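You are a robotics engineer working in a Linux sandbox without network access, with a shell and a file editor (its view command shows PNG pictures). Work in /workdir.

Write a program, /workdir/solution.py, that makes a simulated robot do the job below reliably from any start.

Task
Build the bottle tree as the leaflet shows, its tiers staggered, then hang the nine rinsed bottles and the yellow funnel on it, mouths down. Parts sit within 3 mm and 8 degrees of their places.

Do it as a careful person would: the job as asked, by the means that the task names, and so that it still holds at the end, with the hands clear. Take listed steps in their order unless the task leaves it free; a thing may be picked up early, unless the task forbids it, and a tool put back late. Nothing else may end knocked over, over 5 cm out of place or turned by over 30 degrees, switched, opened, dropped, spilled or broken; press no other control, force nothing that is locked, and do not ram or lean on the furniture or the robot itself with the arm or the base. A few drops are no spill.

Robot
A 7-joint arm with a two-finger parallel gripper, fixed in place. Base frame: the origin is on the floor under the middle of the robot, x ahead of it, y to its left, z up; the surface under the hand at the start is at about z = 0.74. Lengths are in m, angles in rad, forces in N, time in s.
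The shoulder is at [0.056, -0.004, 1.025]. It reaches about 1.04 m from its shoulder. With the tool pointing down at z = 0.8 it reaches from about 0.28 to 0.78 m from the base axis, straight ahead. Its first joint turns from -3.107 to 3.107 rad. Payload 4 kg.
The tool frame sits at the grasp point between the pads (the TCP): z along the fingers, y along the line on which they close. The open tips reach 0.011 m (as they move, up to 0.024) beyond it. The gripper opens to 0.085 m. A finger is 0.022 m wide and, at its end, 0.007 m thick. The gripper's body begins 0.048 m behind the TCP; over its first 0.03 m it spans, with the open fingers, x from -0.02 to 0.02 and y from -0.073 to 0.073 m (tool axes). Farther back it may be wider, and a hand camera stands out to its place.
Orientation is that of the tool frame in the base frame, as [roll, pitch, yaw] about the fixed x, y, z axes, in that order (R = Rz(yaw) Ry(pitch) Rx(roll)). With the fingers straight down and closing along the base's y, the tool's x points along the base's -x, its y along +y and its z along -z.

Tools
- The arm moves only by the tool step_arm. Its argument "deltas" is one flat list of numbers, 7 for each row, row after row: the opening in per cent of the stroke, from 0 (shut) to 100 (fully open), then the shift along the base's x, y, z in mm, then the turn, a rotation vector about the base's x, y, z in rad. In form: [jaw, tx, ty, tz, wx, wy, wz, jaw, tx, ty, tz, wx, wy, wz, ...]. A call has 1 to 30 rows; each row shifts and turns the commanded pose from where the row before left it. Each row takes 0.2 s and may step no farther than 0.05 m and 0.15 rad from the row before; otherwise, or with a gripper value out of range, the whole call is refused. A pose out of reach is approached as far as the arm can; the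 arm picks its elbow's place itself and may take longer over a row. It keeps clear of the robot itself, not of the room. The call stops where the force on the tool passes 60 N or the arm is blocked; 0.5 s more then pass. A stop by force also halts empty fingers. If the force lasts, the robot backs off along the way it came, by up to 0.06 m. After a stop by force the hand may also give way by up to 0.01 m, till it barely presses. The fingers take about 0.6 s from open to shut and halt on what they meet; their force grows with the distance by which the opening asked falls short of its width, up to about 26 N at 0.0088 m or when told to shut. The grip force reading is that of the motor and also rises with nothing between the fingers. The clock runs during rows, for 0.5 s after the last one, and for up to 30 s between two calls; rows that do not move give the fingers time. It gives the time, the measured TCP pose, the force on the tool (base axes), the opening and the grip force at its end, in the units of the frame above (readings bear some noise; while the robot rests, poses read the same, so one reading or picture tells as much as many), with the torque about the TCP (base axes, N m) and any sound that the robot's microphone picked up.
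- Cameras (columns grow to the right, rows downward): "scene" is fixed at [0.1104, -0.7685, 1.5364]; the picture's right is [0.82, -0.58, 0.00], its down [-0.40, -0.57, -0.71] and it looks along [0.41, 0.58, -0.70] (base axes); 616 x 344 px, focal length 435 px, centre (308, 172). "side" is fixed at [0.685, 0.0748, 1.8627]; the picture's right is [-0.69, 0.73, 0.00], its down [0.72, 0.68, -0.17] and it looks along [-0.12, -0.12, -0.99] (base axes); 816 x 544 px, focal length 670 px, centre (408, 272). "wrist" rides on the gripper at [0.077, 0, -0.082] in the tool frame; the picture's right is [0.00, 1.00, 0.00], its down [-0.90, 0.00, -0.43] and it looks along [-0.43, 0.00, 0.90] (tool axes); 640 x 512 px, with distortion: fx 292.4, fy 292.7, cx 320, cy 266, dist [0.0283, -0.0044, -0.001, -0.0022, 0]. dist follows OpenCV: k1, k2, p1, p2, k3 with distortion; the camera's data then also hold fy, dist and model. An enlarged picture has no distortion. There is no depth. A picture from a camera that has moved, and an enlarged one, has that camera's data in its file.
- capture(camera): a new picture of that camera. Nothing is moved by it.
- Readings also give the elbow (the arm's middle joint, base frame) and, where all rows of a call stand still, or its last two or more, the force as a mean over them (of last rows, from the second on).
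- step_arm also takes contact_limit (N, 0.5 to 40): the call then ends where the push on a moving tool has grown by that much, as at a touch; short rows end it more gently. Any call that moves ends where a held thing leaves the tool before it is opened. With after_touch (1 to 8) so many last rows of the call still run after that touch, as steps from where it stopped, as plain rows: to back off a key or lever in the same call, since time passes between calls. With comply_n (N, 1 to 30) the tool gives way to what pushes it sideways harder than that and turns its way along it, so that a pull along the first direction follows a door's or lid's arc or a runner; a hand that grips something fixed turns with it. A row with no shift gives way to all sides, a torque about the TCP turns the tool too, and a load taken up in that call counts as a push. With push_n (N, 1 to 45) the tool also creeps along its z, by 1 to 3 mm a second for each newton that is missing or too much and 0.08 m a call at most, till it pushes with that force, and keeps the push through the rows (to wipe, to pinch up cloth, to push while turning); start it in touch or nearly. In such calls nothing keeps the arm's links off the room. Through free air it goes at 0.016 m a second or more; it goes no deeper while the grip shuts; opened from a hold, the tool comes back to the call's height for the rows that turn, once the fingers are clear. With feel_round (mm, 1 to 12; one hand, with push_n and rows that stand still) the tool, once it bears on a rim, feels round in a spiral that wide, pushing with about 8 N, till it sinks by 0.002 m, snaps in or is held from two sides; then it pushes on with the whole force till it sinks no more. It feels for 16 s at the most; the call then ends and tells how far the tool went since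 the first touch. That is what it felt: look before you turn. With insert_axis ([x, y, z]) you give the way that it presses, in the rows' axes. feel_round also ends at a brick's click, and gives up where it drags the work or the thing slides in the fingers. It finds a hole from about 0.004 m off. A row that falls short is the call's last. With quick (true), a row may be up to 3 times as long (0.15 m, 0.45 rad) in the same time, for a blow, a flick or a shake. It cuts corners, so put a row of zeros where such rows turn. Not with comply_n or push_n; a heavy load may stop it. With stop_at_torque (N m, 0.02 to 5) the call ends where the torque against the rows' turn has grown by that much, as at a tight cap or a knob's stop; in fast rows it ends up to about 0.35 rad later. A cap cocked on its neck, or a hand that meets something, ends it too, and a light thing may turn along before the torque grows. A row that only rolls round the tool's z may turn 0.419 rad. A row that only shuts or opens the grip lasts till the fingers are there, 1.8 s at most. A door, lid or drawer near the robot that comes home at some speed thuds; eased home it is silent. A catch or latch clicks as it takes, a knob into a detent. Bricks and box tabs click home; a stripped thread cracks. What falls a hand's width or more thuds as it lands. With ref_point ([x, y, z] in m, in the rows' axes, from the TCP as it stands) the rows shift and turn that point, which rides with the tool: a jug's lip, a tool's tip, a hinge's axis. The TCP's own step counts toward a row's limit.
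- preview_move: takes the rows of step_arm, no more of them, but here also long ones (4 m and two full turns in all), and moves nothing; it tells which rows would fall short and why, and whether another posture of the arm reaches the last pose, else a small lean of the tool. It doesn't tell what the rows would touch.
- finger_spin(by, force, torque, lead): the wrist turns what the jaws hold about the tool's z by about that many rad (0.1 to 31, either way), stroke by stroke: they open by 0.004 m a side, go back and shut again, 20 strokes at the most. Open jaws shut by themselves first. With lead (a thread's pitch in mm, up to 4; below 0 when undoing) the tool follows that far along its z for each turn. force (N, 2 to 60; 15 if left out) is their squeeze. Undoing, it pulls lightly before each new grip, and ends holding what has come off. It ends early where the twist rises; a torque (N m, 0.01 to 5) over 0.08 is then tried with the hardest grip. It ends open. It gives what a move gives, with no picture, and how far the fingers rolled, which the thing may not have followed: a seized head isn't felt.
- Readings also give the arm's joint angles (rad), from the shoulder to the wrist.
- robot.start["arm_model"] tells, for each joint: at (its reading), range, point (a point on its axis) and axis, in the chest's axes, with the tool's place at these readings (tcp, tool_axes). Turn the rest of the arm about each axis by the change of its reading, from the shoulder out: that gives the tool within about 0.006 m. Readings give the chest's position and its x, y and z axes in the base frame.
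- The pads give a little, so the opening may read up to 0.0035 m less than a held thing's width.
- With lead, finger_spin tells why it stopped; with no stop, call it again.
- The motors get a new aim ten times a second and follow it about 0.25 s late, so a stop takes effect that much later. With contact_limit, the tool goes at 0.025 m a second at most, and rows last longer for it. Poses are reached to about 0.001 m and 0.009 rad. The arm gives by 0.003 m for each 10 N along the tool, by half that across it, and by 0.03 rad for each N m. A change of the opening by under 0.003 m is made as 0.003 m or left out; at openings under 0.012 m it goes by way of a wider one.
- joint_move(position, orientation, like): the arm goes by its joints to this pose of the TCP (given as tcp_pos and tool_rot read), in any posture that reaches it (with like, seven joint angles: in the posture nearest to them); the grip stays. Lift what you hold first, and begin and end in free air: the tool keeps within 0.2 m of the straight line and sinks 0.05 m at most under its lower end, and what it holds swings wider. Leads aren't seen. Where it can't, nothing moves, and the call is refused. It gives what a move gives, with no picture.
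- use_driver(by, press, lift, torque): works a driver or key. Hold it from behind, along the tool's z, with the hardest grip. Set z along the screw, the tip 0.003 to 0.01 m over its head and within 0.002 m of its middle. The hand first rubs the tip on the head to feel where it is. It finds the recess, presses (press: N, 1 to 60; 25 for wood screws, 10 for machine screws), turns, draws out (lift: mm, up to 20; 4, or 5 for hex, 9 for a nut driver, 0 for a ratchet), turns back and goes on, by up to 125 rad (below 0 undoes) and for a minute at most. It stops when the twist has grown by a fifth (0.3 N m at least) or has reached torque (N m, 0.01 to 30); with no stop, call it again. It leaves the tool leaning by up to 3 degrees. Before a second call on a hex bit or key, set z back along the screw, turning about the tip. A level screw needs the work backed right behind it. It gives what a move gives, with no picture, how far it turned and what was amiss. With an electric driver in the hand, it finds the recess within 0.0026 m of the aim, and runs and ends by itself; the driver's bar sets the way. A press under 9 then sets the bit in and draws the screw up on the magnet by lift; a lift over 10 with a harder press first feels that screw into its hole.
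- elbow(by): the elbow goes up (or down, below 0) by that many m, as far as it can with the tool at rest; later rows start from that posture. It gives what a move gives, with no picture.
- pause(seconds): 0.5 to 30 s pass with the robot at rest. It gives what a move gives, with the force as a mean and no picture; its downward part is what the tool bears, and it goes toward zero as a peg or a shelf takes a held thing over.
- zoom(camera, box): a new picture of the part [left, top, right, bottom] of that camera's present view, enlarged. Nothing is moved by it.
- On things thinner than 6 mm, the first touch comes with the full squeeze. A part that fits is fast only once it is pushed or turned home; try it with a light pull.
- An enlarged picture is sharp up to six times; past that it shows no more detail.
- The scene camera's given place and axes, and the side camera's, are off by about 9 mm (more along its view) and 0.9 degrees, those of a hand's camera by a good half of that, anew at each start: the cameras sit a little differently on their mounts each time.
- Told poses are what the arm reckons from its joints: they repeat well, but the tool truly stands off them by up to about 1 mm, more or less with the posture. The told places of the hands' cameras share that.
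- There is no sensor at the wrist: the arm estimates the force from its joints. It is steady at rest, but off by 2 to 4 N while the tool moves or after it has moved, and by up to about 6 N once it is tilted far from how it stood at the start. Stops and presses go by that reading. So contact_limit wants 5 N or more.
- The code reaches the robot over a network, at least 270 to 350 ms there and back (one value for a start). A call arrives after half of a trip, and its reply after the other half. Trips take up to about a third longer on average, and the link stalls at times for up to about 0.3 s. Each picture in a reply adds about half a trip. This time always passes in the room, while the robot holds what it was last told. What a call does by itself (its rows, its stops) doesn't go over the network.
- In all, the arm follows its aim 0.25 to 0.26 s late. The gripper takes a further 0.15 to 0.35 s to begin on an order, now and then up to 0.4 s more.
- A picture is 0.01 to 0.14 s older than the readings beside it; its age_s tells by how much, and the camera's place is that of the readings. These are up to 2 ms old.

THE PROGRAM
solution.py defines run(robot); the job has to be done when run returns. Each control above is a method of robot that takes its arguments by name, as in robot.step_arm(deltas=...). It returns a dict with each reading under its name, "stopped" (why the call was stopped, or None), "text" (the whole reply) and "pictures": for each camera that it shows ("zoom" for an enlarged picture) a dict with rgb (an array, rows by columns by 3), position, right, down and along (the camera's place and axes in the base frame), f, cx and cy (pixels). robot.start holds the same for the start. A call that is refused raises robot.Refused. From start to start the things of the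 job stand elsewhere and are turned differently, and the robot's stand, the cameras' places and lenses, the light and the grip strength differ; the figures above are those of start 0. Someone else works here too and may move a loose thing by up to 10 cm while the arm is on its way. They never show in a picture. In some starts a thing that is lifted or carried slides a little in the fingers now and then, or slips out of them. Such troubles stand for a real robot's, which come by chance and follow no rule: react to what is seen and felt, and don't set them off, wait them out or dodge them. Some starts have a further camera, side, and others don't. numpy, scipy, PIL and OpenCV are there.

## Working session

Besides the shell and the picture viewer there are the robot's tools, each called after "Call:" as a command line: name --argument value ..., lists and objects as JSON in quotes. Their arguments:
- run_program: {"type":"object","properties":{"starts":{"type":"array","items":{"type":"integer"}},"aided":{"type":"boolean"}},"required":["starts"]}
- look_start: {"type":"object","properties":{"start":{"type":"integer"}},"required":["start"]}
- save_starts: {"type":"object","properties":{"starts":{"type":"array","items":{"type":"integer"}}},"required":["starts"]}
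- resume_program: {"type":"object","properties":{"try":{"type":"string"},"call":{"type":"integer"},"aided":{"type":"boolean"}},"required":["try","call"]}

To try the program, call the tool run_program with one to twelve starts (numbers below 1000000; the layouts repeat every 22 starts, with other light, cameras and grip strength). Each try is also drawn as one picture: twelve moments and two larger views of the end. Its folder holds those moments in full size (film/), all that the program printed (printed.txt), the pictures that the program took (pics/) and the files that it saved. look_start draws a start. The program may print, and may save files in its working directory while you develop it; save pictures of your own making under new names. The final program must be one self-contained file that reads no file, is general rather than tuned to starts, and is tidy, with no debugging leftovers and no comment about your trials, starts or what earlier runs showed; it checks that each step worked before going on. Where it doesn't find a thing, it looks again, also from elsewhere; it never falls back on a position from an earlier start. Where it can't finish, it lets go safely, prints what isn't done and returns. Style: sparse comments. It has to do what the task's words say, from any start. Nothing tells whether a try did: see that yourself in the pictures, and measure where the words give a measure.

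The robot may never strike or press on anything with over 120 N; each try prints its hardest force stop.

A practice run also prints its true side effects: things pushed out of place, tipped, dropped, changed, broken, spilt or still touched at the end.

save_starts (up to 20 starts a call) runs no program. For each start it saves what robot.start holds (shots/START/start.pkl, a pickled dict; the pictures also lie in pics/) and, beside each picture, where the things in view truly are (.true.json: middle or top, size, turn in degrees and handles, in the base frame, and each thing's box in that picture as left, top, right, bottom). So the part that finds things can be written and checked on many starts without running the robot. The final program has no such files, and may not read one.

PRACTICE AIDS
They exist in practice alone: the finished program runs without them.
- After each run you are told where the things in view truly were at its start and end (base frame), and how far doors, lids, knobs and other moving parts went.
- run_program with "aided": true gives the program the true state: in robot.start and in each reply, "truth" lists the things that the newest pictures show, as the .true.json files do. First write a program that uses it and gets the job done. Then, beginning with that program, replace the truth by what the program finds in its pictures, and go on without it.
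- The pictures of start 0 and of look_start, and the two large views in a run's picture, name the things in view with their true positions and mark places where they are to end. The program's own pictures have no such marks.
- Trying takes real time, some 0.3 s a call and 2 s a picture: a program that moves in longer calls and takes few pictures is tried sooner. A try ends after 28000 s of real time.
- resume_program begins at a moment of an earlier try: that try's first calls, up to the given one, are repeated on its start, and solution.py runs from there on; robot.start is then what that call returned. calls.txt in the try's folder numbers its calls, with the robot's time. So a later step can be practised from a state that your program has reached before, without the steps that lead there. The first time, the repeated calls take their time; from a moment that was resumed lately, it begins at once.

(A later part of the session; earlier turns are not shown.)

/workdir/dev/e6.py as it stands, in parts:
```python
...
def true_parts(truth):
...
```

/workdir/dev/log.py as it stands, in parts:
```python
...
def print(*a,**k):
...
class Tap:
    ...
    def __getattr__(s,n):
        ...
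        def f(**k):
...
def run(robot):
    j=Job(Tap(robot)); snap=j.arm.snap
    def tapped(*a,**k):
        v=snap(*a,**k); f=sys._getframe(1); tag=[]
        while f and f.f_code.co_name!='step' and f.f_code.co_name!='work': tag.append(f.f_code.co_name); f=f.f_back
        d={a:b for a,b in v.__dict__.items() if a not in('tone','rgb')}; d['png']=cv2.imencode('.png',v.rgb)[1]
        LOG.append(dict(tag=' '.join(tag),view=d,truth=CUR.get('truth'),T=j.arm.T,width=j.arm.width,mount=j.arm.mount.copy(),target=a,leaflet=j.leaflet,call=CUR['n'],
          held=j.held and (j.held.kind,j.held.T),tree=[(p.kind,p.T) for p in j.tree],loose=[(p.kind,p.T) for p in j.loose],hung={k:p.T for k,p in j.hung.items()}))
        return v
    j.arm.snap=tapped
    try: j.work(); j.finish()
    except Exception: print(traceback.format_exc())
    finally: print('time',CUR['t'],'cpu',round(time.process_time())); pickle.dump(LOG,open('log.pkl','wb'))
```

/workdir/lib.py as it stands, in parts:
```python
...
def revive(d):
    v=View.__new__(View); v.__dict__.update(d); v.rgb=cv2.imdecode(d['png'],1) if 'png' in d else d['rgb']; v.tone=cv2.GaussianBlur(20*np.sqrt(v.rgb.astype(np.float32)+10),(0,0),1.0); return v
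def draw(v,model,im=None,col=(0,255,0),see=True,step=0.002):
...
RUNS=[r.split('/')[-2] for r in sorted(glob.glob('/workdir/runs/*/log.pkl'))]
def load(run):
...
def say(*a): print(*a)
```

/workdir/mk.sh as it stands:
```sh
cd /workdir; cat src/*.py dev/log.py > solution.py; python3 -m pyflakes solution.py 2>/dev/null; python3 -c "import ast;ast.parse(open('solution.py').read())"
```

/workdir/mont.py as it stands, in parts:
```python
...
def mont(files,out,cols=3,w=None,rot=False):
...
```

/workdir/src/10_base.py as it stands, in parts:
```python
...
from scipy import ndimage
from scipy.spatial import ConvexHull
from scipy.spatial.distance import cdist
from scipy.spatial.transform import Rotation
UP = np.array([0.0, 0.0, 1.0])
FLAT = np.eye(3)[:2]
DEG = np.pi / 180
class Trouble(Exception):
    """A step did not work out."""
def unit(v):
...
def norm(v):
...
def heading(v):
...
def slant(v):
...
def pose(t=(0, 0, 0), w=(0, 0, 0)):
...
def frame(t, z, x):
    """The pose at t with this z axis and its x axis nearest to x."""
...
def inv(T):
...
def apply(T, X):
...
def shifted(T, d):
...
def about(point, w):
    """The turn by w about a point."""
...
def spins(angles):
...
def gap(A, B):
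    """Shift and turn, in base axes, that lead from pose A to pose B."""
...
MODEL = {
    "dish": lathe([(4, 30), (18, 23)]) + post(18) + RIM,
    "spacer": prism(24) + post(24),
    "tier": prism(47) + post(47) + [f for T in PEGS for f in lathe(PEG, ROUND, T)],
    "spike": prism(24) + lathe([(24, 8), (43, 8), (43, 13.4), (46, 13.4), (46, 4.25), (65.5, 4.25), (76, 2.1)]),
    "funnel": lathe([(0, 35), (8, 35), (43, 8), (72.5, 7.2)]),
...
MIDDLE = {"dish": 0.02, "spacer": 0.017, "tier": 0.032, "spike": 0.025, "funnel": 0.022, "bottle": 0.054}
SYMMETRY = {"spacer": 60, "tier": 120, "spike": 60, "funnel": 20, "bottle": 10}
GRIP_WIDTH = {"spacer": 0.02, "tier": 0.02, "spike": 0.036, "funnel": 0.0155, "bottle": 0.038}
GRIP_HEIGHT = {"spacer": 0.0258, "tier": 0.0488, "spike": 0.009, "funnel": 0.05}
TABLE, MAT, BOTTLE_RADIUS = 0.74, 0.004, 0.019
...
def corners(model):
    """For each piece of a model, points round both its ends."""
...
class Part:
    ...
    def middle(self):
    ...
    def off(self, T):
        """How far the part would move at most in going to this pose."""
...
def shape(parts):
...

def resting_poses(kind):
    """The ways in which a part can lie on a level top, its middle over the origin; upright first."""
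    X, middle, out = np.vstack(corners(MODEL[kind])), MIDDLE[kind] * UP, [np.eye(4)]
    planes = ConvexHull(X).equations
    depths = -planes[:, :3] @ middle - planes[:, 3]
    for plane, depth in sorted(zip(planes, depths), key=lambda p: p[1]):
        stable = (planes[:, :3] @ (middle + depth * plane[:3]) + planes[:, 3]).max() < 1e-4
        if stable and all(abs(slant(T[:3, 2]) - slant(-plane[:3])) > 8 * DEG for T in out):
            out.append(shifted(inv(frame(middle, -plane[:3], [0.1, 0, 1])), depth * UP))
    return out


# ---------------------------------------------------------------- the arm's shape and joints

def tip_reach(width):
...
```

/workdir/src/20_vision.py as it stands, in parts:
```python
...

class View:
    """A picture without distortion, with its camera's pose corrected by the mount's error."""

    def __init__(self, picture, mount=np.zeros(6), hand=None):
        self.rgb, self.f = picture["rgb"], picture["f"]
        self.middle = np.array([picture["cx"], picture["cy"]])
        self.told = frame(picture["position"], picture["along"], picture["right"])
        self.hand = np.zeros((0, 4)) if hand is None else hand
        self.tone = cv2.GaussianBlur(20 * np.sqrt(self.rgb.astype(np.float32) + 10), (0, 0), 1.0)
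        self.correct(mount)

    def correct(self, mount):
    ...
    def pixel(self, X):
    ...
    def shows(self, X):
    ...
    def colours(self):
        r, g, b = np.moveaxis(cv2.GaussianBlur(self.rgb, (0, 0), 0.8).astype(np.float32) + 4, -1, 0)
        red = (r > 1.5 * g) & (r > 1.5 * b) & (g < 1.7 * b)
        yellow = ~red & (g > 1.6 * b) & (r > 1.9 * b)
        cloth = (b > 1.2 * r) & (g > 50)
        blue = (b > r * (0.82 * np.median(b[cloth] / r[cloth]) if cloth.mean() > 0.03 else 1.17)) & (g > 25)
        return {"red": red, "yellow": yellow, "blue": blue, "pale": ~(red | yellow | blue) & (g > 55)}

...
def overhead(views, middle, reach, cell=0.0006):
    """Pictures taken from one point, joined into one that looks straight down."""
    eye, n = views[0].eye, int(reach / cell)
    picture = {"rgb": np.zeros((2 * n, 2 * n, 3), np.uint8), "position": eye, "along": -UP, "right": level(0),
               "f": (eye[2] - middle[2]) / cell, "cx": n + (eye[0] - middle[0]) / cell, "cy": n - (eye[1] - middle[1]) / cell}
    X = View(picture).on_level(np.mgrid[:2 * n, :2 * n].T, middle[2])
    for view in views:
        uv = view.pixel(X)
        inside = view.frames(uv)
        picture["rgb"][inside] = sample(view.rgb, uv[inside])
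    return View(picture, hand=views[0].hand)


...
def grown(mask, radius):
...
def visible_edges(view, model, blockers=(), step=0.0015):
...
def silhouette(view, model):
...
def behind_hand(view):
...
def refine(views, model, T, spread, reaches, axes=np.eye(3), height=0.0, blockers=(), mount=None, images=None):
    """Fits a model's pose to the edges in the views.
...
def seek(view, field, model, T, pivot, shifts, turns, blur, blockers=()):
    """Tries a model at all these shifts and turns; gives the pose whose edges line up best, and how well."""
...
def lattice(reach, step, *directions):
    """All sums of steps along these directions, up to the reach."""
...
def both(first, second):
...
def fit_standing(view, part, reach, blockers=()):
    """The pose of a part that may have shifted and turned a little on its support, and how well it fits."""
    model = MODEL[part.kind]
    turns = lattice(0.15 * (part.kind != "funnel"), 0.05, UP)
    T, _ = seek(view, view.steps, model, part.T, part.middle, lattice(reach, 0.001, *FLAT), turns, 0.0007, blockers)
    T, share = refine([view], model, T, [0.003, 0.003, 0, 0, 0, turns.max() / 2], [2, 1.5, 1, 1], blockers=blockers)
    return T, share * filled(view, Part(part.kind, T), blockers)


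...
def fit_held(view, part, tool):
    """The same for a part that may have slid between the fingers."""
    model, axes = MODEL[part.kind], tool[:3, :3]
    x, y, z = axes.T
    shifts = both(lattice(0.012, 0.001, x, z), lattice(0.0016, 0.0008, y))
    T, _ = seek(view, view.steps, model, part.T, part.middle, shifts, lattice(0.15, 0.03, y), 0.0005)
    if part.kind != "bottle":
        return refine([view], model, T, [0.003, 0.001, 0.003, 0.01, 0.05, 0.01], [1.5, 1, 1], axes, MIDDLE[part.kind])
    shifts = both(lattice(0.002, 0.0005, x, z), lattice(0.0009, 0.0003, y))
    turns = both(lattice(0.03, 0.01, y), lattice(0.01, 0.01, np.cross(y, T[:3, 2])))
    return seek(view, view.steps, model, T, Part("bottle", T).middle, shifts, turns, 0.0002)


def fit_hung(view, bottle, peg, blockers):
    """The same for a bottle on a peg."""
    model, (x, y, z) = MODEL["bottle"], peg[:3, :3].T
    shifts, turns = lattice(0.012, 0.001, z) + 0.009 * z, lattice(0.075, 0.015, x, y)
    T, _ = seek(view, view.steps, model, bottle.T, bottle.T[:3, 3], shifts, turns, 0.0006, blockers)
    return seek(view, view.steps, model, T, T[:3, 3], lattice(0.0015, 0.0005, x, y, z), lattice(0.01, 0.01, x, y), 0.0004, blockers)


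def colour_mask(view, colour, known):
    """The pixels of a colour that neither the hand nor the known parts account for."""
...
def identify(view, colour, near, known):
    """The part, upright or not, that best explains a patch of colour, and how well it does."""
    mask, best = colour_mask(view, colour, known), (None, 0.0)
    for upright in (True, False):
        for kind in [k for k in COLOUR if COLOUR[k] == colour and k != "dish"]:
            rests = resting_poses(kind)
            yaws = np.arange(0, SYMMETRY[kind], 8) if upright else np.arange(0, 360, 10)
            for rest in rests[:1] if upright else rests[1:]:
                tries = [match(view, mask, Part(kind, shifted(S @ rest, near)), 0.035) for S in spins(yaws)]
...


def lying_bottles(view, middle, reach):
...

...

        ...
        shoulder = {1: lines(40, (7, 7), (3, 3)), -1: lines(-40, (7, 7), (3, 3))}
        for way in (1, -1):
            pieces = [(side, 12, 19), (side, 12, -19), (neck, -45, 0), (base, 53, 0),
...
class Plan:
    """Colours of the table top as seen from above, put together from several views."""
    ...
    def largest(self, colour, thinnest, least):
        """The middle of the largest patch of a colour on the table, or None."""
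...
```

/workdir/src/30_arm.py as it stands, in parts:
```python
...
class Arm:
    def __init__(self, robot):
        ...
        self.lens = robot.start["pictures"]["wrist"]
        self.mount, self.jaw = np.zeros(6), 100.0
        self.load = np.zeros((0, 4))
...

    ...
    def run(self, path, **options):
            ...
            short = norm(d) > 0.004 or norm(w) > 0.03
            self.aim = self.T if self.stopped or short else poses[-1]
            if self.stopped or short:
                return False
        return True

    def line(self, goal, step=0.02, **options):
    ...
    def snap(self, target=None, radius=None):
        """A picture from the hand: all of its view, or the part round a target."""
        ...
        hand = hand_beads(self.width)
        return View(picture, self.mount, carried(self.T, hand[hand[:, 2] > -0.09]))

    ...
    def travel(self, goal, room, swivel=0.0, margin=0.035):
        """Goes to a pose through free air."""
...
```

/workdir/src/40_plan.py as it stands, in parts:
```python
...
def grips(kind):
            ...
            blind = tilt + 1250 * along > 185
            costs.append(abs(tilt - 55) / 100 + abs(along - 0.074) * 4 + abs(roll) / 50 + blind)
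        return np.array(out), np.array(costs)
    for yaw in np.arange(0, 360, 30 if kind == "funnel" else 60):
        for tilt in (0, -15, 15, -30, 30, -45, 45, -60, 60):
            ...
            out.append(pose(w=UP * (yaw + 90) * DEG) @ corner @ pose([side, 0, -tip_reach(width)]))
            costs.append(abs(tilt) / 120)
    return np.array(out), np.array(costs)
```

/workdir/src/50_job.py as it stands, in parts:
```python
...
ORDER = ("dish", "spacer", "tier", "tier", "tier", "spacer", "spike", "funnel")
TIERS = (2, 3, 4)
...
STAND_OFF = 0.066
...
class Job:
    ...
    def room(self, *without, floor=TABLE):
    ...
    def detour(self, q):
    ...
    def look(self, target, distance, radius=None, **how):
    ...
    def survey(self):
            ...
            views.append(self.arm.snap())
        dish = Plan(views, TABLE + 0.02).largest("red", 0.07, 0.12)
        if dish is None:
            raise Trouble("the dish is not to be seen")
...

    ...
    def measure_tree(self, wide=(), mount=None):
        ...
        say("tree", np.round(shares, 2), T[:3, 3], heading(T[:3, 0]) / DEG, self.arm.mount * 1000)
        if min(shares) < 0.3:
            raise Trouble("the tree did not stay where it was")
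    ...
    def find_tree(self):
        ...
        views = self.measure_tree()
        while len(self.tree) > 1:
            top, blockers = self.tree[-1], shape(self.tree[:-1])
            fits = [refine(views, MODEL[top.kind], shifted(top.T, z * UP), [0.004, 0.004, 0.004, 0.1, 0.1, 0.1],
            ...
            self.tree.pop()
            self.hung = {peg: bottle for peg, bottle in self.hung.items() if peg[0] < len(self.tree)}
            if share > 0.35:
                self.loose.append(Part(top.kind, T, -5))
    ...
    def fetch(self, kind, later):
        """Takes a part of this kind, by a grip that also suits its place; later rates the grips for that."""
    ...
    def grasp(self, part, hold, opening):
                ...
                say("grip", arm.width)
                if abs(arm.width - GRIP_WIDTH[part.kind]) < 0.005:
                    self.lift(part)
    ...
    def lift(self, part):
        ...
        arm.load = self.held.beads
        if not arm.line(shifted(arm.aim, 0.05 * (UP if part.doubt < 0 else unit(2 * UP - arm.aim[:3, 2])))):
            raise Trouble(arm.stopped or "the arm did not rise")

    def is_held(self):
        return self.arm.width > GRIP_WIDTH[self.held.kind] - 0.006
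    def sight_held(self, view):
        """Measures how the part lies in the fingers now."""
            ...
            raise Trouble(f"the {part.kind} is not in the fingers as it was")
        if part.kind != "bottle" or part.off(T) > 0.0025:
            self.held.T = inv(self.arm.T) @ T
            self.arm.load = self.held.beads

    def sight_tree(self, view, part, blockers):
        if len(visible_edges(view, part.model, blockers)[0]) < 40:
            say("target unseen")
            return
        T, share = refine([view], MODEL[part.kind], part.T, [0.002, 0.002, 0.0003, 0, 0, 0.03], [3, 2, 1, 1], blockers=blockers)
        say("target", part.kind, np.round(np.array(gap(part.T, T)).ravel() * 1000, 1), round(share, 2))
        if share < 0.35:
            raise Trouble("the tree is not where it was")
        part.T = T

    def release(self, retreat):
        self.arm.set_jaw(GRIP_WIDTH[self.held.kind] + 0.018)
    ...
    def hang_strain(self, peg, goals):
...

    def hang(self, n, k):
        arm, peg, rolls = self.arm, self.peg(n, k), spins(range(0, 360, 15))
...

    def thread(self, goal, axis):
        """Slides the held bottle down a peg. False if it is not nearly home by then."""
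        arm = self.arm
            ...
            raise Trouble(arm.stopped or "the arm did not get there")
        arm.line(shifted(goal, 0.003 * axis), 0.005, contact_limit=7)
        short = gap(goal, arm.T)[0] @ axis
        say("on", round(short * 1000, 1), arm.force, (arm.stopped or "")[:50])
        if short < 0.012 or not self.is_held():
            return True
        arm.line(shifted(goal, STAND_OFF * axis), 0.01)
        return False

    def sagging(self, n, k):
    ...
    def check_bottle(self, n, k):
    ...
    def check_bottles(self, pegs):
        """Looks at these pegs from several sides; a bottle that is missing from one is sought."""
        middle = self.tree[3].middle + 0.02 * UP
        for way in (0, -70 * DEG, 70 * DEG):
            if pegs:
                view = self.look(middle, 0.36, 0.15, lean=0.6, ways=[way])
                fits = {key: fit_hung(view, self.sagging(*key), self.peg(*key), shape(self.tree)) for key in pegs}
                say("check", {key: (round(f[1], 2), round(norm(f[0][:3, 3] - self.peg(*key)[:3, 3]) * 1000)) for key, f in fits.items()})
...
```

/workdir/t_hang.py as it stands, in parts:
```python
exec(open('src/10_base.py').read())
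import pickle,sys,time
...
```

```bash
cd /workdir; cat > ed.py <<'E'
class Ed:
    def __init__(s,p): s.p='/workdir/src/'+p; s.s=open(s.p).read()
    def __enter__(s): return s
    def __exit__(s,t,*a):
        if t is None: open(s.p,'w').write(s.s)
    def rep(s,a,b,all=False):
        assert s.s.count(a)==1 or (all and a in s.s),(s.s.count(a),a)
        s.s=s.s.replace(a,b)
    def span(s,a,b,new):
        i=s.s.index(a); j=s.s.index(b,i); s.s=s.s[:i]+new+s.s[j:]
E
python3 - <<'E'
from ed import Ed
with Ed('20_vision.py') as e:
    e.span('''    shifts = both(lattice(0.002, 0.0005, x, z), lattice(0.0009, 0.0003, y))''','''def fit_hung''','''    # A clear bottle's distance is hard to see: a slide counts only if it fits clearly better than none.
    guesses = [(part.T, 1), (T, 1.17), *((about(part.middle, a * y) @ part.T, 1.06) for a in (-0.06, 0.06))]
    shifts = both(lattice(0.003, 0.0005, part.T[:3, 2]), lattice(0.0015, 0.0003, y))
    turns = lattice(0.02, 0.01, np.cross(y, part.T[:3, 2]))
    fits = [(seek(view, view.steps, model, T, part.middle, shifts, turns, 0.0002), handicap) for T, handicap in guesses]
    return max(fits, key=lambda f: f[0][1] / f[1])[0]


''')
with Ed('30_arm.py') as e:
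    e.rep('''            self.aim = self.T if self.stopped or short else poses[-1]
''','''            self.aim = self.T if self.stopped or short else poses[-1]
            if short and not self.stopped: say("SHORT", d, w, self.q, self.text[:400])
''')
with Ed('40_plan.py') as e:
    e.rep('''costs.append(abs(tilt - 55) / 100 +''','''costs.append(((tilt - 55) / 35) ** 2 +''')
with Ed('50_job.py') as e:
    e.rep('''        while len(self.tree) > 1:
''','''        while len(self.tree) > (len(ORDER) - 1 if self.hung else 1):
''')
    e.rep('''            self.hung = {peg: bottle for peg, bottle in self.hung.items() if peg[0] < len(self.tree)}
''','')
    e.rep('''        if min(shares) < 0.3:''','''        if min(shares) < 0.2:''')
    e.rep('''        if not arm.line(shifted(arm.aim, 0.05 * (UP if part.doubt < 0 else unit(2 * UP - arm.aim[:3, 2])))):
            raise Trouble(arm.stopped or "the arm did not rise")
''','''        arm.line(shifted(arm.aim, 0.05 * (UP if part.doubt < 0 else unit(2 * UP - arm.aim[:3, 2]))))
        if arm.stopped:
            raise Trouble(arm.stopped)
''')
    e.span('''        if part.kind != "bottle" or part.off(T) > 0.0025:''','''    def release''','''        self.held.T = inv(self.arm.T) @ T
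        self.arm.load = self.held.beads

    def sight_tree(self, view, part, blockers):
        """Measures a part of the tree from close by, if enough of it shows."""
        T, share = refine([view], MODEL[part.kind], part.T, [0.002, 0.002, 0.0003, 0, 0, 0.02], [3, 2, 1, 1], blockers=blockers)
        say("target", part.kind, np.round(np.array(gap(part.T, T)).ravel() * 1000, 1), round(share, 2), len(visible_edges(view, part.model, blockers)[0]))
        if share > 0.4:
            part.T = T
        elif share < 0.3 and len(visible_edges(view, part.model, blockers)[0]) > 100:
            raise Trouble("the tree is not where it was")

''')
    e.span('''    def hang(self, n, k):''','''    def thread''','''    def sight_tiers(self, way=0.0):
        """The tiers have play on their posts: measures how each is turned now."""
        view, scores = self.look(self.tree[3].middle + 0.02 * UP, 0.36, 0.15, lean=0.6, ways=[way]), []
        for tier in [self.tree[n] for n in TIERS]:
            model, blockers = MODEL["tier"], shape(p for p in self.tree if p is not tier)
            shifts, turns = lattice(0.003, 0.001, *FLAT), lattice(0.12, 0.015, UP)
            T, score = seek(view, view.steps, model, tier.T, tier.middle, shifts, turns, 0.0005, blockers)
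            T, _ = refine([view], model, T, [0.002, 0.002, 0.0003, 0, 0, 0.03], [2, 1, 1], blockers=blockers)
            say("tier", np.round(np.array(gap(tier.T, T)).ravel() * 1000, 1), round(score, 2))
            scores.append(score)
            if score > 0.25:
                tier.T = frame(tier.T[:3, 3], UP, T[:3, 0])
        if np.mean(scores) < 0.25:
            raise Trouble("the tree does not stand as it was built")
        return view

    def hang(self, n, k):
        self.sight_tiers()
        arm, peg, rolls = self.arm, self.peg(n, k), spins(range(0, 360, 15))
        self.fetch("bottle", lambda holds: self.hang_strain(peg, (peg @ rolls)[:, None] @ holds)[0].min(0))
        goals = peg @ rolls @ inv(self.held.T)
        cost, q = self.hang_strain(peg, goals)
        i = (cost + self.detour(q)).argmin()
        say("hang", n, k, "roll", i * 15, "cost", round(cost[i], 2), "tilt", round(180 - slant(self.held.T[2, :3]) / DEG))
        arm.travel(shifted(goals[i], STAND_OFF * peg[:3, 2]), self.room())
        self.sight_tree(arm.snap(peg[:3, 3] + 0.01 * peg[:3, 2], 0.06), self.tree[n], shape(p for p in self.tree if p is not self.tree[n]))
        self.sight_held(arm.snap(apply(arm.T, self.held.middle[None])[0], 0.066))
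        peg = self.peg(n, k)
        self.thread(peg @ rolls[i] @ inv(self.held.T), peg[:3, 2])
        self.release(0.05)
        self.check_bottle(n, k)

''')
    e.rep('''        """Slides the held bottle down a peg. False if it is not nearly home by then."""''','''        """Slides the held bottle down a peg till it is nearly home."""''')
    e.rep('''        arm.line(shifted(goal, 0.003 * axis), 0.005, contact_limit=7)''','''        arm.line(shifted(goal, 0.003 * axis), 0.005, contact_limit=6)''')
    e.rep('''        if short < 0.012 or not self.is_held():
            return True
        arm.line(shifted(goal, STAND_OFF * axis), 0.01)
        return False
''','''        if short > 0.012 and self.is_held():
            arm.line(shifted(goal, STAND_OFF * axis), 0.01)
            raise Trouble("a bottle does not go on its peg")
''')
    e.rep('''        middle = self.tree[3].middle + 0.02 * UP
        for way in''','''        for way in''')
    e.rep('''                view = self.look(middle, 0.36, 0.15, lean=0.6, ways=[way])
''','''                view = self.sight_tiers(way)
''')
E
sh mk.sh; sed -n '/^def fit_held/,/^def fit_hung/p' src/20_vision.py; python3 - <<'E'
exec(open('/workdir/lib.py').read())
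for k in MODEL:
    if k!='dish': print(k,[(round(slant(T[:3,2])/DEG), round(heading(T[2,:3])/DEG), round(T[2,3]*1000)) for T in resting_poses(k)])
E
```

```text
def fit_held(view, part, tool):
    """The same for a part that may have slid between the fingers."""
    model, axes = MODEL[part.kind], tool[:3, :3]
    x, y, z = axes.T
    shifts = both(lattice(0.012, 0.001, x, z), lattice(0.0016, 0.0008, y))
    T, _ = seek(view, view.steps, model, part.T, part.middle, shifts, lattice(0.15, 0.03, y), 0.0005)
    if part.kind != "bottle":
        return refine([view], model, T, [0.003, 0.001, 0.003, 0.01, 0.05, 0.01], [1.5, 1, 1], axes, MIDDLE[part.kind])
    # A clear bottle's distance is hard to see: a slide counts only if it fits clearly better than none.
    guesses = [(part.T, 1), (T, 1.17), *((about(part.middle, a * y) @ part.T, 1.06) for a in (-0.06, 0.06))]
    shifts = both(lattice(0.003, 0.0005, part.T[:3, 2]), lattice(0.0015, 0.0003, y))
    turns = lattice(0.02, 0.01, np.cross(y, part.T[:3, 2]))
    fits = [(seek(view, view.steps, model, T, part.middle, shifts, turns, 0.0002), handicap) for T, handicap in guesses]
    return max(fits, key=lambda f: f[0][1] / f[1])[0]


def fit_hung(view, bottle, peg, blockers):
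spacer [(0, 0, 0), (90, 180, 18), (124, 180, 28), (180, -180, 40)]
tier [(0, 0, 0), (68, 0, 17), (44, 180, 12), (180, -180, 72)]
spike [(0, 0, 0), (102, 60, 23), (180, -180, 76)]
funnel [(0, 0, 0), (113, -172, 35), (180, -180, 73)]
bottle [(0, 0, 0), (90, -67, 19), (180, -180, 107)]
```

```bash
cd /workdir; cat > t13.py <<'E'
exec(open('lib.py').read())
L=pickle.load(open('runs/013_start15/log.pkl','rb'))
ims=[]
for i in (7,16,32,33,35,37):
    e=L[i]; v=revive(e['view']); ims.append(draw(v,shape([Part(k,T) for k,T in e['loose']+e['tree']]),step=0.004)); print(i,e['tag'],e['width'])
mont(ims,'pics/a.jpg',3,520)
for k in MODEL:
    if k!='dish': print(k,[(round(slant(T[:3,2])/DEG,1)) for T in resting_poses(k)])
E
python3 t13.py
```

```text
7 look measure_tree survey 0.0853
16 look measure_tree survey 0.0853
32 look search free_hand 0.0853
33 look take_stock search free_hand 0.0853
35 look take_stock search free_hand 0.0853
37 look take_stock search free_hand 0.0853
spacer [np.float64(0.0), np.float64(90.0), np.float64(124.0), np.float64(180.0)]
tier [np.float64(0.0), np.float64(68.1), np.float64(43.5), np.float64(180.0)]
spike [np.float64(0.0), np.float64(101.8), np.float64(180.0)]
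funnel [np.float64(0.0), np.float64(113.1), np.float64(180.0)]
bottle [np.float64(0.0), np.float64(90.0), np.float64(180.0)]
```

View /workdir/pics/a.jpg

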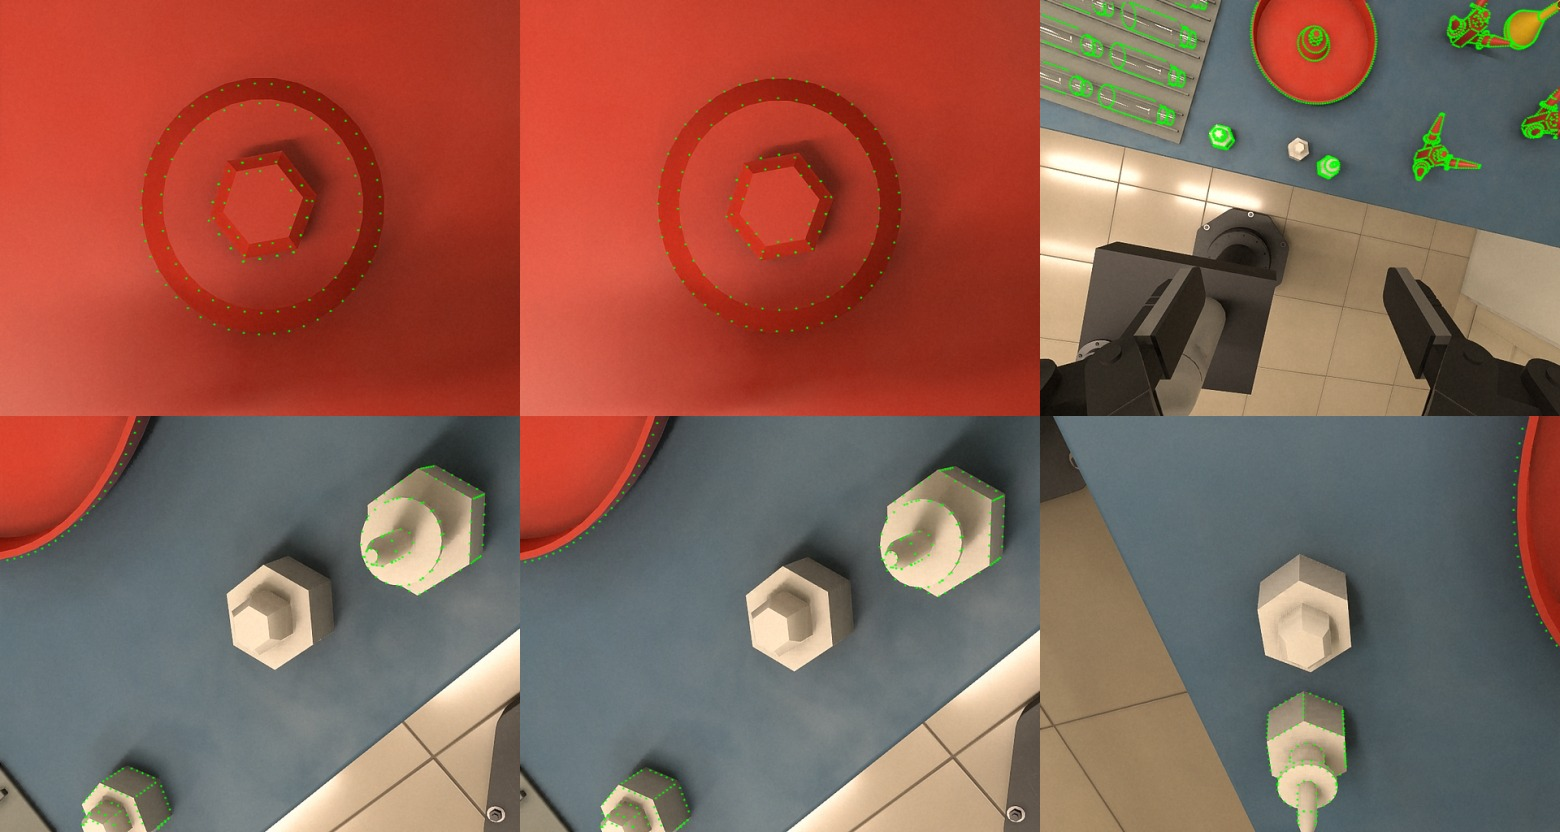

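```bash
cd /workdir; cat > t14.py <<'E'
exec(open('lib.py').read())
L=pickle.load(open('runs/013_start15/log.pkl','rb'))
e=L[33]; v=revive(e['view']); known=[Part(k,T) for k,T in e['loose']+e['tree']]
m=colour_mask(v,'pale',known)
r,g,b=np.moveaxis(cv2.GaussianBlur(v.rgb,(0,0),0.8).astype(np.float32)+4,-1,0)
rat=np.clip((b/r-0.7)*300,0,255).astype(np.uint8)
mont([v.rgb,np.dstack([m*255]*3).astype(np.uint8),cv2.applyColorMap(rat,cv2.COLORMAP_JET)[...,::-1]],'pics/a.jpg',3,480)
for p in((450,380),(320,220),(395,230),(100,300),(500,300)): print(p,v.rgb[p[1],p[0]],round(float((b/r)[p[1],p[0]]),2))
print(np.median((b/r)[(b>1.2*r)&(g>50)]))
for i in (6,7,8,15,16,17):
    e=L[i]; v=revive(e['view']); v.correct(L[-1]['mount']); T=L[20]['tree'][0][1]
    T2,sh=refine([v],MODEL['dish'],T,[0.003,0.003,0,0,0,0.05],[3,2,1,1]); print(i,np.round(np.array(gap(T,T2)).ravel()*1000,1),round(sh,2),e['T'][:3,3],[t['centre'] for t in e['truth'] if t['name']=='drip dish'])
E
python3 t14.py; sed -n '14,40p' runs/013_start15/calls.txt | tr '\n' ';'; ls runs/013_start15/pics | head -5;  cat runs/013_start15/pics/$(ls runs/013_start15/pics | grep json | sed -n 8p) | head -c 700
```

```text
(450, 380) [113 123 124] 1.09
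(320, 220) [137 116  93] 0.69
(395, 230) [91 84 70] 0.78
(100, 300) [105 121 126] 1.18
(500, 300) [107 118 120] 1.11
1.2079208
6 [ 0.   0.3  0.  -0.  -0.   3.2] 0.74 [ 0.6366 -0.035   0.829 ] [[0.63, -0.1, 0.757]]
7 [ 0.9 -0.3  0.  -0.  -0.   3.7] 0.76 [ 0.5619 -0.087   0.8249] [[0.63, -0.1, 0.757]]
8 [-0.1  0.1  0.  -0.  -0.   0.8] 0.79 [ 0.6137 -0.1622  0.829 ] [[0.63, -0.1, 0.757]]
15 [-0.   0.   0.  -0.  -0.   0.7] 0.74 [ 0.6371 -0.0345  0.8288] [[0.63, -0.1, 0.757]]
16 [-0.  -0.1  0.  -0.  -0.   3.8] 0.87 [ 0.563  -0.0867  0.8252] [[0.63, -0.1, 0.757]]
17 [-0.2  0.1  0.  -0.  -0.  -0.2] 0.8 [ 0.6147 -0.1626  0.8287] [[0.63, -0.1, 0.757]]
14 30.1 s joint_move;15 34.1 s joint_move;16 38.3 s joint_move;17 42.0 s joint_move;18 43.0 s step_arm;19 43.4 s zoom;20 45.6 s step_arm;21 46.0 s zoom;22 50.8 s step_arm;23 51.1 s zoom;24 54.1 s joint_move;25 58.2 s joint_move;26 61.6 s joint_move;27 62.7 s step_arm;28 63.0 s zoom;29 69.2 s step_arm;30 69.5 s zoom;31 72.2 s step_arm;32 72.5 s zoom;33 75.1 s step_arm;34 75.5 s zoom;35 78.9 s step_arm;36 79.2 s zoom;37 83.5 s step_arm;38 83.8 s zoom;39 90.2 s step_arm;40 90.6 s zoom;000_scene.json
000_scene.png
000_side.json
000_side.png
000_wrist.json
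{"position": [0.5706, -0.0852, 1.0243], "right": [0.9249, -0.3301, 0.189], "down": [-0.3678, -0.9027, 0.2233], "along": [0.0969, -0.276, -0.9562], "f": 483.4, "cx": 318.5, "cy": 382.9, "age_s": 0.101}
```

View /workdir/pics/a.jpg

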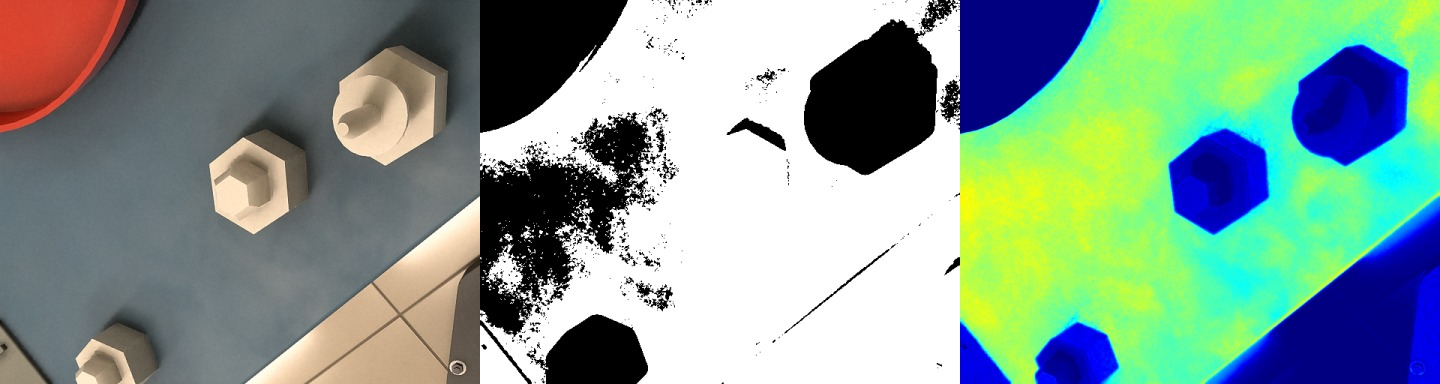

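```bash
cd /workdir; cat > t15.py <<'E'
exec(open('lib.py').read())
def ratio(v):
    r,g,b=np.moveaxis(cv2.GaussianBlur(v.rgb,(0,0),0.8).astype(np.float32)+4,-1,0); return b/r,g
for run in RUNS:
  if run<'012' : continue
  L=pickle.load(open(f'runs/{run}/log.pkl','rb'))
  R=np.concatenate([ (lambda q:q[0][q[1]>50])(ratio(revive(e['view']))) for e in L[:3]])
  est=[np.median(R[R>t]) for t in(1.1,1.2)]; p=np.percentile(R,[75,90])
  W=[];C=[]
  for e in L[:45]:
    if 'take_stock' in e['tag'] or e['tag'].startswith('sight grasp'):
        v=revive(e['view']); q,g=ratio(v)
        for P in true_parts(e['truth']):
            if P.kind in('spacer','spike') and P.T[2,3]<0.745:
                s=silhouette(v,P.model)&~behind_hand(v)
                if s.sum()>3000 and norm(v.pixel(P.middle)-[320,256])<100:
                    inner=~grown(~s,6); ringm=grown(s,30)&~grown(s,8)&~grown(behind_hand(v),15)
                    W.append(np.percentile(q[inner],90)); C.append(np.percentile(q[ringm],25))
  print(run,'est',np.round(est,2),'p75/90',np.round(p,2),'white max',np.round(np.sort(W)[-3:],2),'cloth min',np.round(np.sort(C)[:4],2),'thr',round(0.82*est[1],2))
  del L
E
python3 t15.py
```

```text
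012_start1 est [1.52 1.52] p75/90 [1.49 1.55] white max [0.97 0.98 0.98] cloth min [1.31 1.31 1.32 1.32] thr 1.24
012_start12 est [1.4 1.4] p75/90 [1.39 1.44] white max [0.91 0.92 0.93] cloth min [0.75 0.76 0.89 1.25] thr 1.15
012_start3 est [1.38 1.38] p75/90 [1.36 1.41] white max [0.88 0.89 0.89] cloth min [1.25 1.27 1.3  1.31] thr 1.13
012_start7 est [1.46 1.46] p75/90 [1.44 1.49] white max [0.93 0.93 0.94] cloth min [1.24 1.25 1.26 1.26] thr 1.2
013_start1 est [1.52 1.52] p75/90 [1.49 1.55] white max [0.98 0.99 1.01] cloth min [0.81 0.82 1.41 1.43] thr 1.24
013_start12 est [1.4 1.4] p75/90 [1.39 1.44] white max [0.91 0.92 0.92] cloth min [0.75 0.81 1.2  1.2 ] thr 1.15
013_start13 est [1.38 1.38] p75/90 [1.36 1.41] white max [0.9  0.91 0.94] cloth min [1.19 1.2  1.21 1.21] thr 1.13
013_start14 est [1.48 1.48] p75/90 [1.46 1.51] white max [0.94 0.95 0.95] cloth min [1.28 1.29 1.36 1.37] thr 1.21
013_start15 est [1.21 1.23] p75/90 [1.19 1.23] white max [0.79 0.79 0.79] cloth min [1.06 1.06 1.07 1.07] thr 1.01
013_start16 est [1.53 1.53] p75/90 [1.53 1.57] white max [0.99 0.99 1.01] cloth min [0.95 1.35 1.38 1.38] thr 1.26
013_start17 est [1.37 1.37] p75/90 [1.35 1.4 ] white max [0.93 0.93 0.96] cloth min [0.74 1.17 1.19 1.19] thr 1.12
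013_start7 est [1.46 1.46] p75/90 [1.44 1.49] white max [0.93 0.93 0.94] cloth min [1.24 1.25 1.26 1.26] thr 1.2
```

```bash
cd /workdir; python3 - <<'E'
from ed import Ed
with Ed('10_base.py') as e:
    e.rep('''from scipy.spatial import ConvexHull
''','')
    e.span('''def resting_poses''','''# ---------------------------------------------------------------- the arm's''','''def tipped(kind, angle):
    """The pose of a part that lies on a level top, tipped by so many degrees, its middle over the origin."""
    T = pose(w=[0, -angle * DEG, 0]) @ pose(-MIDDLE[kind] * UP)
    return shifted(T, -apply(T, np.vstack(corners(MODEL[kind])))[:, 2].min() * UP)


''')
    e.rep('''GRIP_WIDTH =''','''LYING = {"spacer": (90, 124), "tier": (68, 180), "spike": (90, 102), "funnel": (113,)}
GRIP_WIDTH =''')
with Ed('20_vision.py') as e:
    e.rep('''mount=np.zeros(6), hand=None):''','''mount=np.zeros(6), hand=None, cloth=None):''')
    e.rep('''        self.tone = cv2''','''        self.cloth = cloth or blueness(self.rgb)
        self.tone = cv2''')
    e.span('''        r, g, b = np.moveaxis(cv2.GaussianBlur''','''        return {"red"''','''        r, g, b = channels(self.rgb, np.sqrt(1.42 / self.cloth))
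        red = (r > 1.5 * g) & (r > 1.5 * b) & (g < 1.7 * b)
        yellow = ~red & (g > 1.6 * b) & (r > 1.9 * b)
        blue = (b > 1.11 * r) & (g > 25)
''')
    e.rep('''class View:''','''def channels(rgb, cooler=1.0):
    r, g, b = np.moveaxis(cv2.GaussianBlur(rgb, (0, 0), 0.8).astype(np.float32) + 4, -1, 0)
    return r / cooler, g, b * cooler


def blueness(rgb):
    """The blue table cloth's ratio of blue to red, which tells the camera's colour cast."""
    r, g, b = channels(rgb)
    return float(np.percentile(b / r * (g > 50), 88))


class View:''')
    e.rep('''hand=views[0].hand)''','''hand=views[0].hand, cloth=views[0].cloth)''')
    e.rep('''    turns = lattice(0.15 * (part.kind != "funnel"), 0.05, UP)''','''    turns = lattice(0.15 * (part.kind != "funnel" or part.T[2, 2] < 0.9), 0.05, UP)''')
    e.rep('''            rests = resting_poses(kind)
''','')
    e.rep('''            for rest in rests[:1] if upright else rests[1:]:''','''            for rest in [tipped(kind, angle) for angle in ((0,) if upright else LYING[kind])]:''')
with Ed('30_arm.py') as e:
    e.rep('''        self.mount, self.jaw = np.zeros(6), 100.0''','''        self.mount, self.cloth, self.jaw = np.zeros(6), None, 100.0''')
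    e.rep('''hand[hand[:, 2] > -0.09]))''','''hand[hand[:, 2] > -0.09]), self.cloth)''')
with Ed('40_plan.py') as e:
    e.span('''    for yaw in np.arange(0, 360, 30 if''','''    return np.array(out), np.array(costs)\n\0'''[:-1] if False else '''            costs.append(abs(tilt) / 120)''','''    for yaw in np.arange(0, 360, 30):
        for tilt in (0, -15, 15, -30, 30, -45, 45, -60, 60, -75, 75):
            side = 0.011 if tilt >= 0 else -0.011
            corner = pose([side * (1 - abs(tilt) / 45), 0, GRIP_HEIGHT[kind]], [0, (180 + tilt) * DEG, 0])
            out.append(pose(w=UP * (yaw + 90) * DEG) @ corner @ pose([side, 0, -tip_reach(width)]))
''')
    e.rep('''            costs.append(abs(tilt) / 120)''','''            over_corners = kind != "funnel" and yaw % 60 > 0
            costs.append(abs(tilt) / 120 + 2.5 * over_corners + (abs(tilt) > 60))''')
with Ed('50_job.py') as e:
    e.rep('''        dish = Plan(views, TABLE + 0.02).largest("red", 0.07, 0.12)
''','''        self.arm.cloth = max(view.cloth for view in views)
        for view in views:
            view.cloth = self.arm.cloth
        dish = Plan(views, TABLE + 0.02).largest("red", 0.07, 0.12)
''')
    e.rep('''abs(arm.width - GRIP_WIDTH[part.kind]) < 0.005''','''-0.005 < arm.width - GRIP_WIDTH[part.kind] < 0.007''')
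E
sed -i 's/v=View.__new__(View); /v=View.__new__(View); v.cloth=1.42; /' lib.py
cat > dev/drop.py <<'E'

DROP_P=0.4
_Tap=Tap
class Tap(_Tap):
    def __init__(s,robot):
        s.r=robot; s.rng=np.random.default_rng(int(abs(robot.start['tcp_pos'][0])*1e4)+SEED); s.left=None; s.obj=None; s.n=0
    def step_arm(s,deltas,**k):
        f=_Tap.__getattr__(s,'step_arm'); j=CUR['job']; rows=np.array(deltas).reshape(-1,7)
        if j.held is not s.obj:
            s.obj=j.held; s.left=None
            if j.held and j.held.kind in DROP_KINDS and s.rng.random()<DROP_P and s.n<6: s.left=int(s.rng.uniform(1,14))
        if s.left is None or k or rows[0,0]>0: return f(deltas=deltas,**k)
        if s.left>=len(rows)-1:
            s.left-=len(rows)-1; return f(deltas=deltas)
        rows=rows[:s.left+3]; rows[s.left:,0]=(j.arm.width+0.006)/0.00085; s.left=None; s.n+=1
        r=f(deltas=rows.ravel().tolist()); r=f(deltas=[100.,0,0,0,0,0,0]); r=f(deltas=[0.,0,0,0,0,0,0]*3)
        print('INJECTED drop',j.held.kind,r['tcp_pos'],'call',CUR['n']); r['stopped']='held thing left the tool'
        return r
E
sed -i "s/    j=Job(Tap(robot)); snap/    j=CUR['job']=Job(Tap(robot)); snap/" dev/log.py
cat > mkd.sh <<'E'
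cd /workdir; (cat src/*.py dev/log.py; echo "SEED=$1; DROP_KINDS='$2'"; cat dev/drop.py) > solution.py; python3 -m pyflakes solution.py 2>/dev/null
E
sh mkd.sh 1 "spacer tier spike funnel bottle"; cat src/40_plan.py | tail -12; python3 - <<'E'
exec(open('/workdir/lib.py').read())
for k in LYING:
    for a in (0,*LYING[k]):
        T=tipped(k,a); X=apply(T,np.vstack(corners(MODEL[k]))); print(k,a,np.round(T[:3,3],4),np.round(T[2,:3],2),(X[:,2]<0.0005).sum(), np.round(np.ptp(X[X[:,2]<0.0005],axis=0),3))
E
```

```text
            out.append(backed(T, tip_reach(width) - 0.009 + 0.00015 * abs(roll)))
            blind = tilt + 1250 * along > 185
            costs.append(((tilt - 55) / 35) ** 2 + abs(along - 0.074) * 4 + abs(roll) / 50 + blind)
        return np.array(out), np.array(costs)
    for yaw in np.arange(0, 360, 30):
        for tilt in (0, -15, 15, -30, 30, -45, 45, -60, 60, -75, 75):
            side = 0.011 if tilt >= 0 else -0.011
            corner = pose([side * (1 - abs(tilt) / 45), 0, GRIP_HEIGHT[kind]], [0, (180 + tilt) * DEG, 0])
            out.append(pose(w=UP * (yaw + 90) * DEG) @ corner @ pose([side, 0, -tip_reach(width)]))
            over_corners = kind != "funnel" and yaw % 60 > 0
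            costs.append(abs(tilt) / 120 + 2.5 * over_corners + (abs(tilt) > 60))
    return np.array(out), np.array(costs)
spacer 0 [0. 0. 0.] [0. 0. 1.] 6 [0.036 0.042 0.   ]
spacer 90 [0.017 0.    0.018] [1. 0. 0.] 4 [0.024 0.021 0.   ]
spacer 124 [0.0141 0.     0.0283] [ 0.83  0.   -0.56] 8 [0.019 0.021 0.   ]
tier 0 [0. 0. 0.] [0. 0. 1.] 6 [0.036 0.042 0.   ]
tier 68 [0.0297 0.     0.0167] [0.93 0.   0.37] 10 [0.032 0.062 0.   ]
tier 180 [0.     0.     0.0723] [ 0.  0. -1.] 15 [0.103 0.119 0.   ]
spike 0 [0. 0. 0.] [0. 0. 1.] 6 [0.036 0.042 0.   ]
spike 90 [0.025 0.    0.018] [1. 0. 0.] 4 [0.024 0.021 0.   ]
spike 102 [0.0245 0.     0.0227] [ 0.98  0.   -0.21] 5 [0.023 0.021 0.   ]
funnel 0 [0. 0. 0.] [0. 0. 1.] 24 [0.07 0.07 0.  ]
funnel 113 [0.0203 0.     0.0353] [ 0.92  0.   -0.39] 3 [0.07 0.   0.  ]
```

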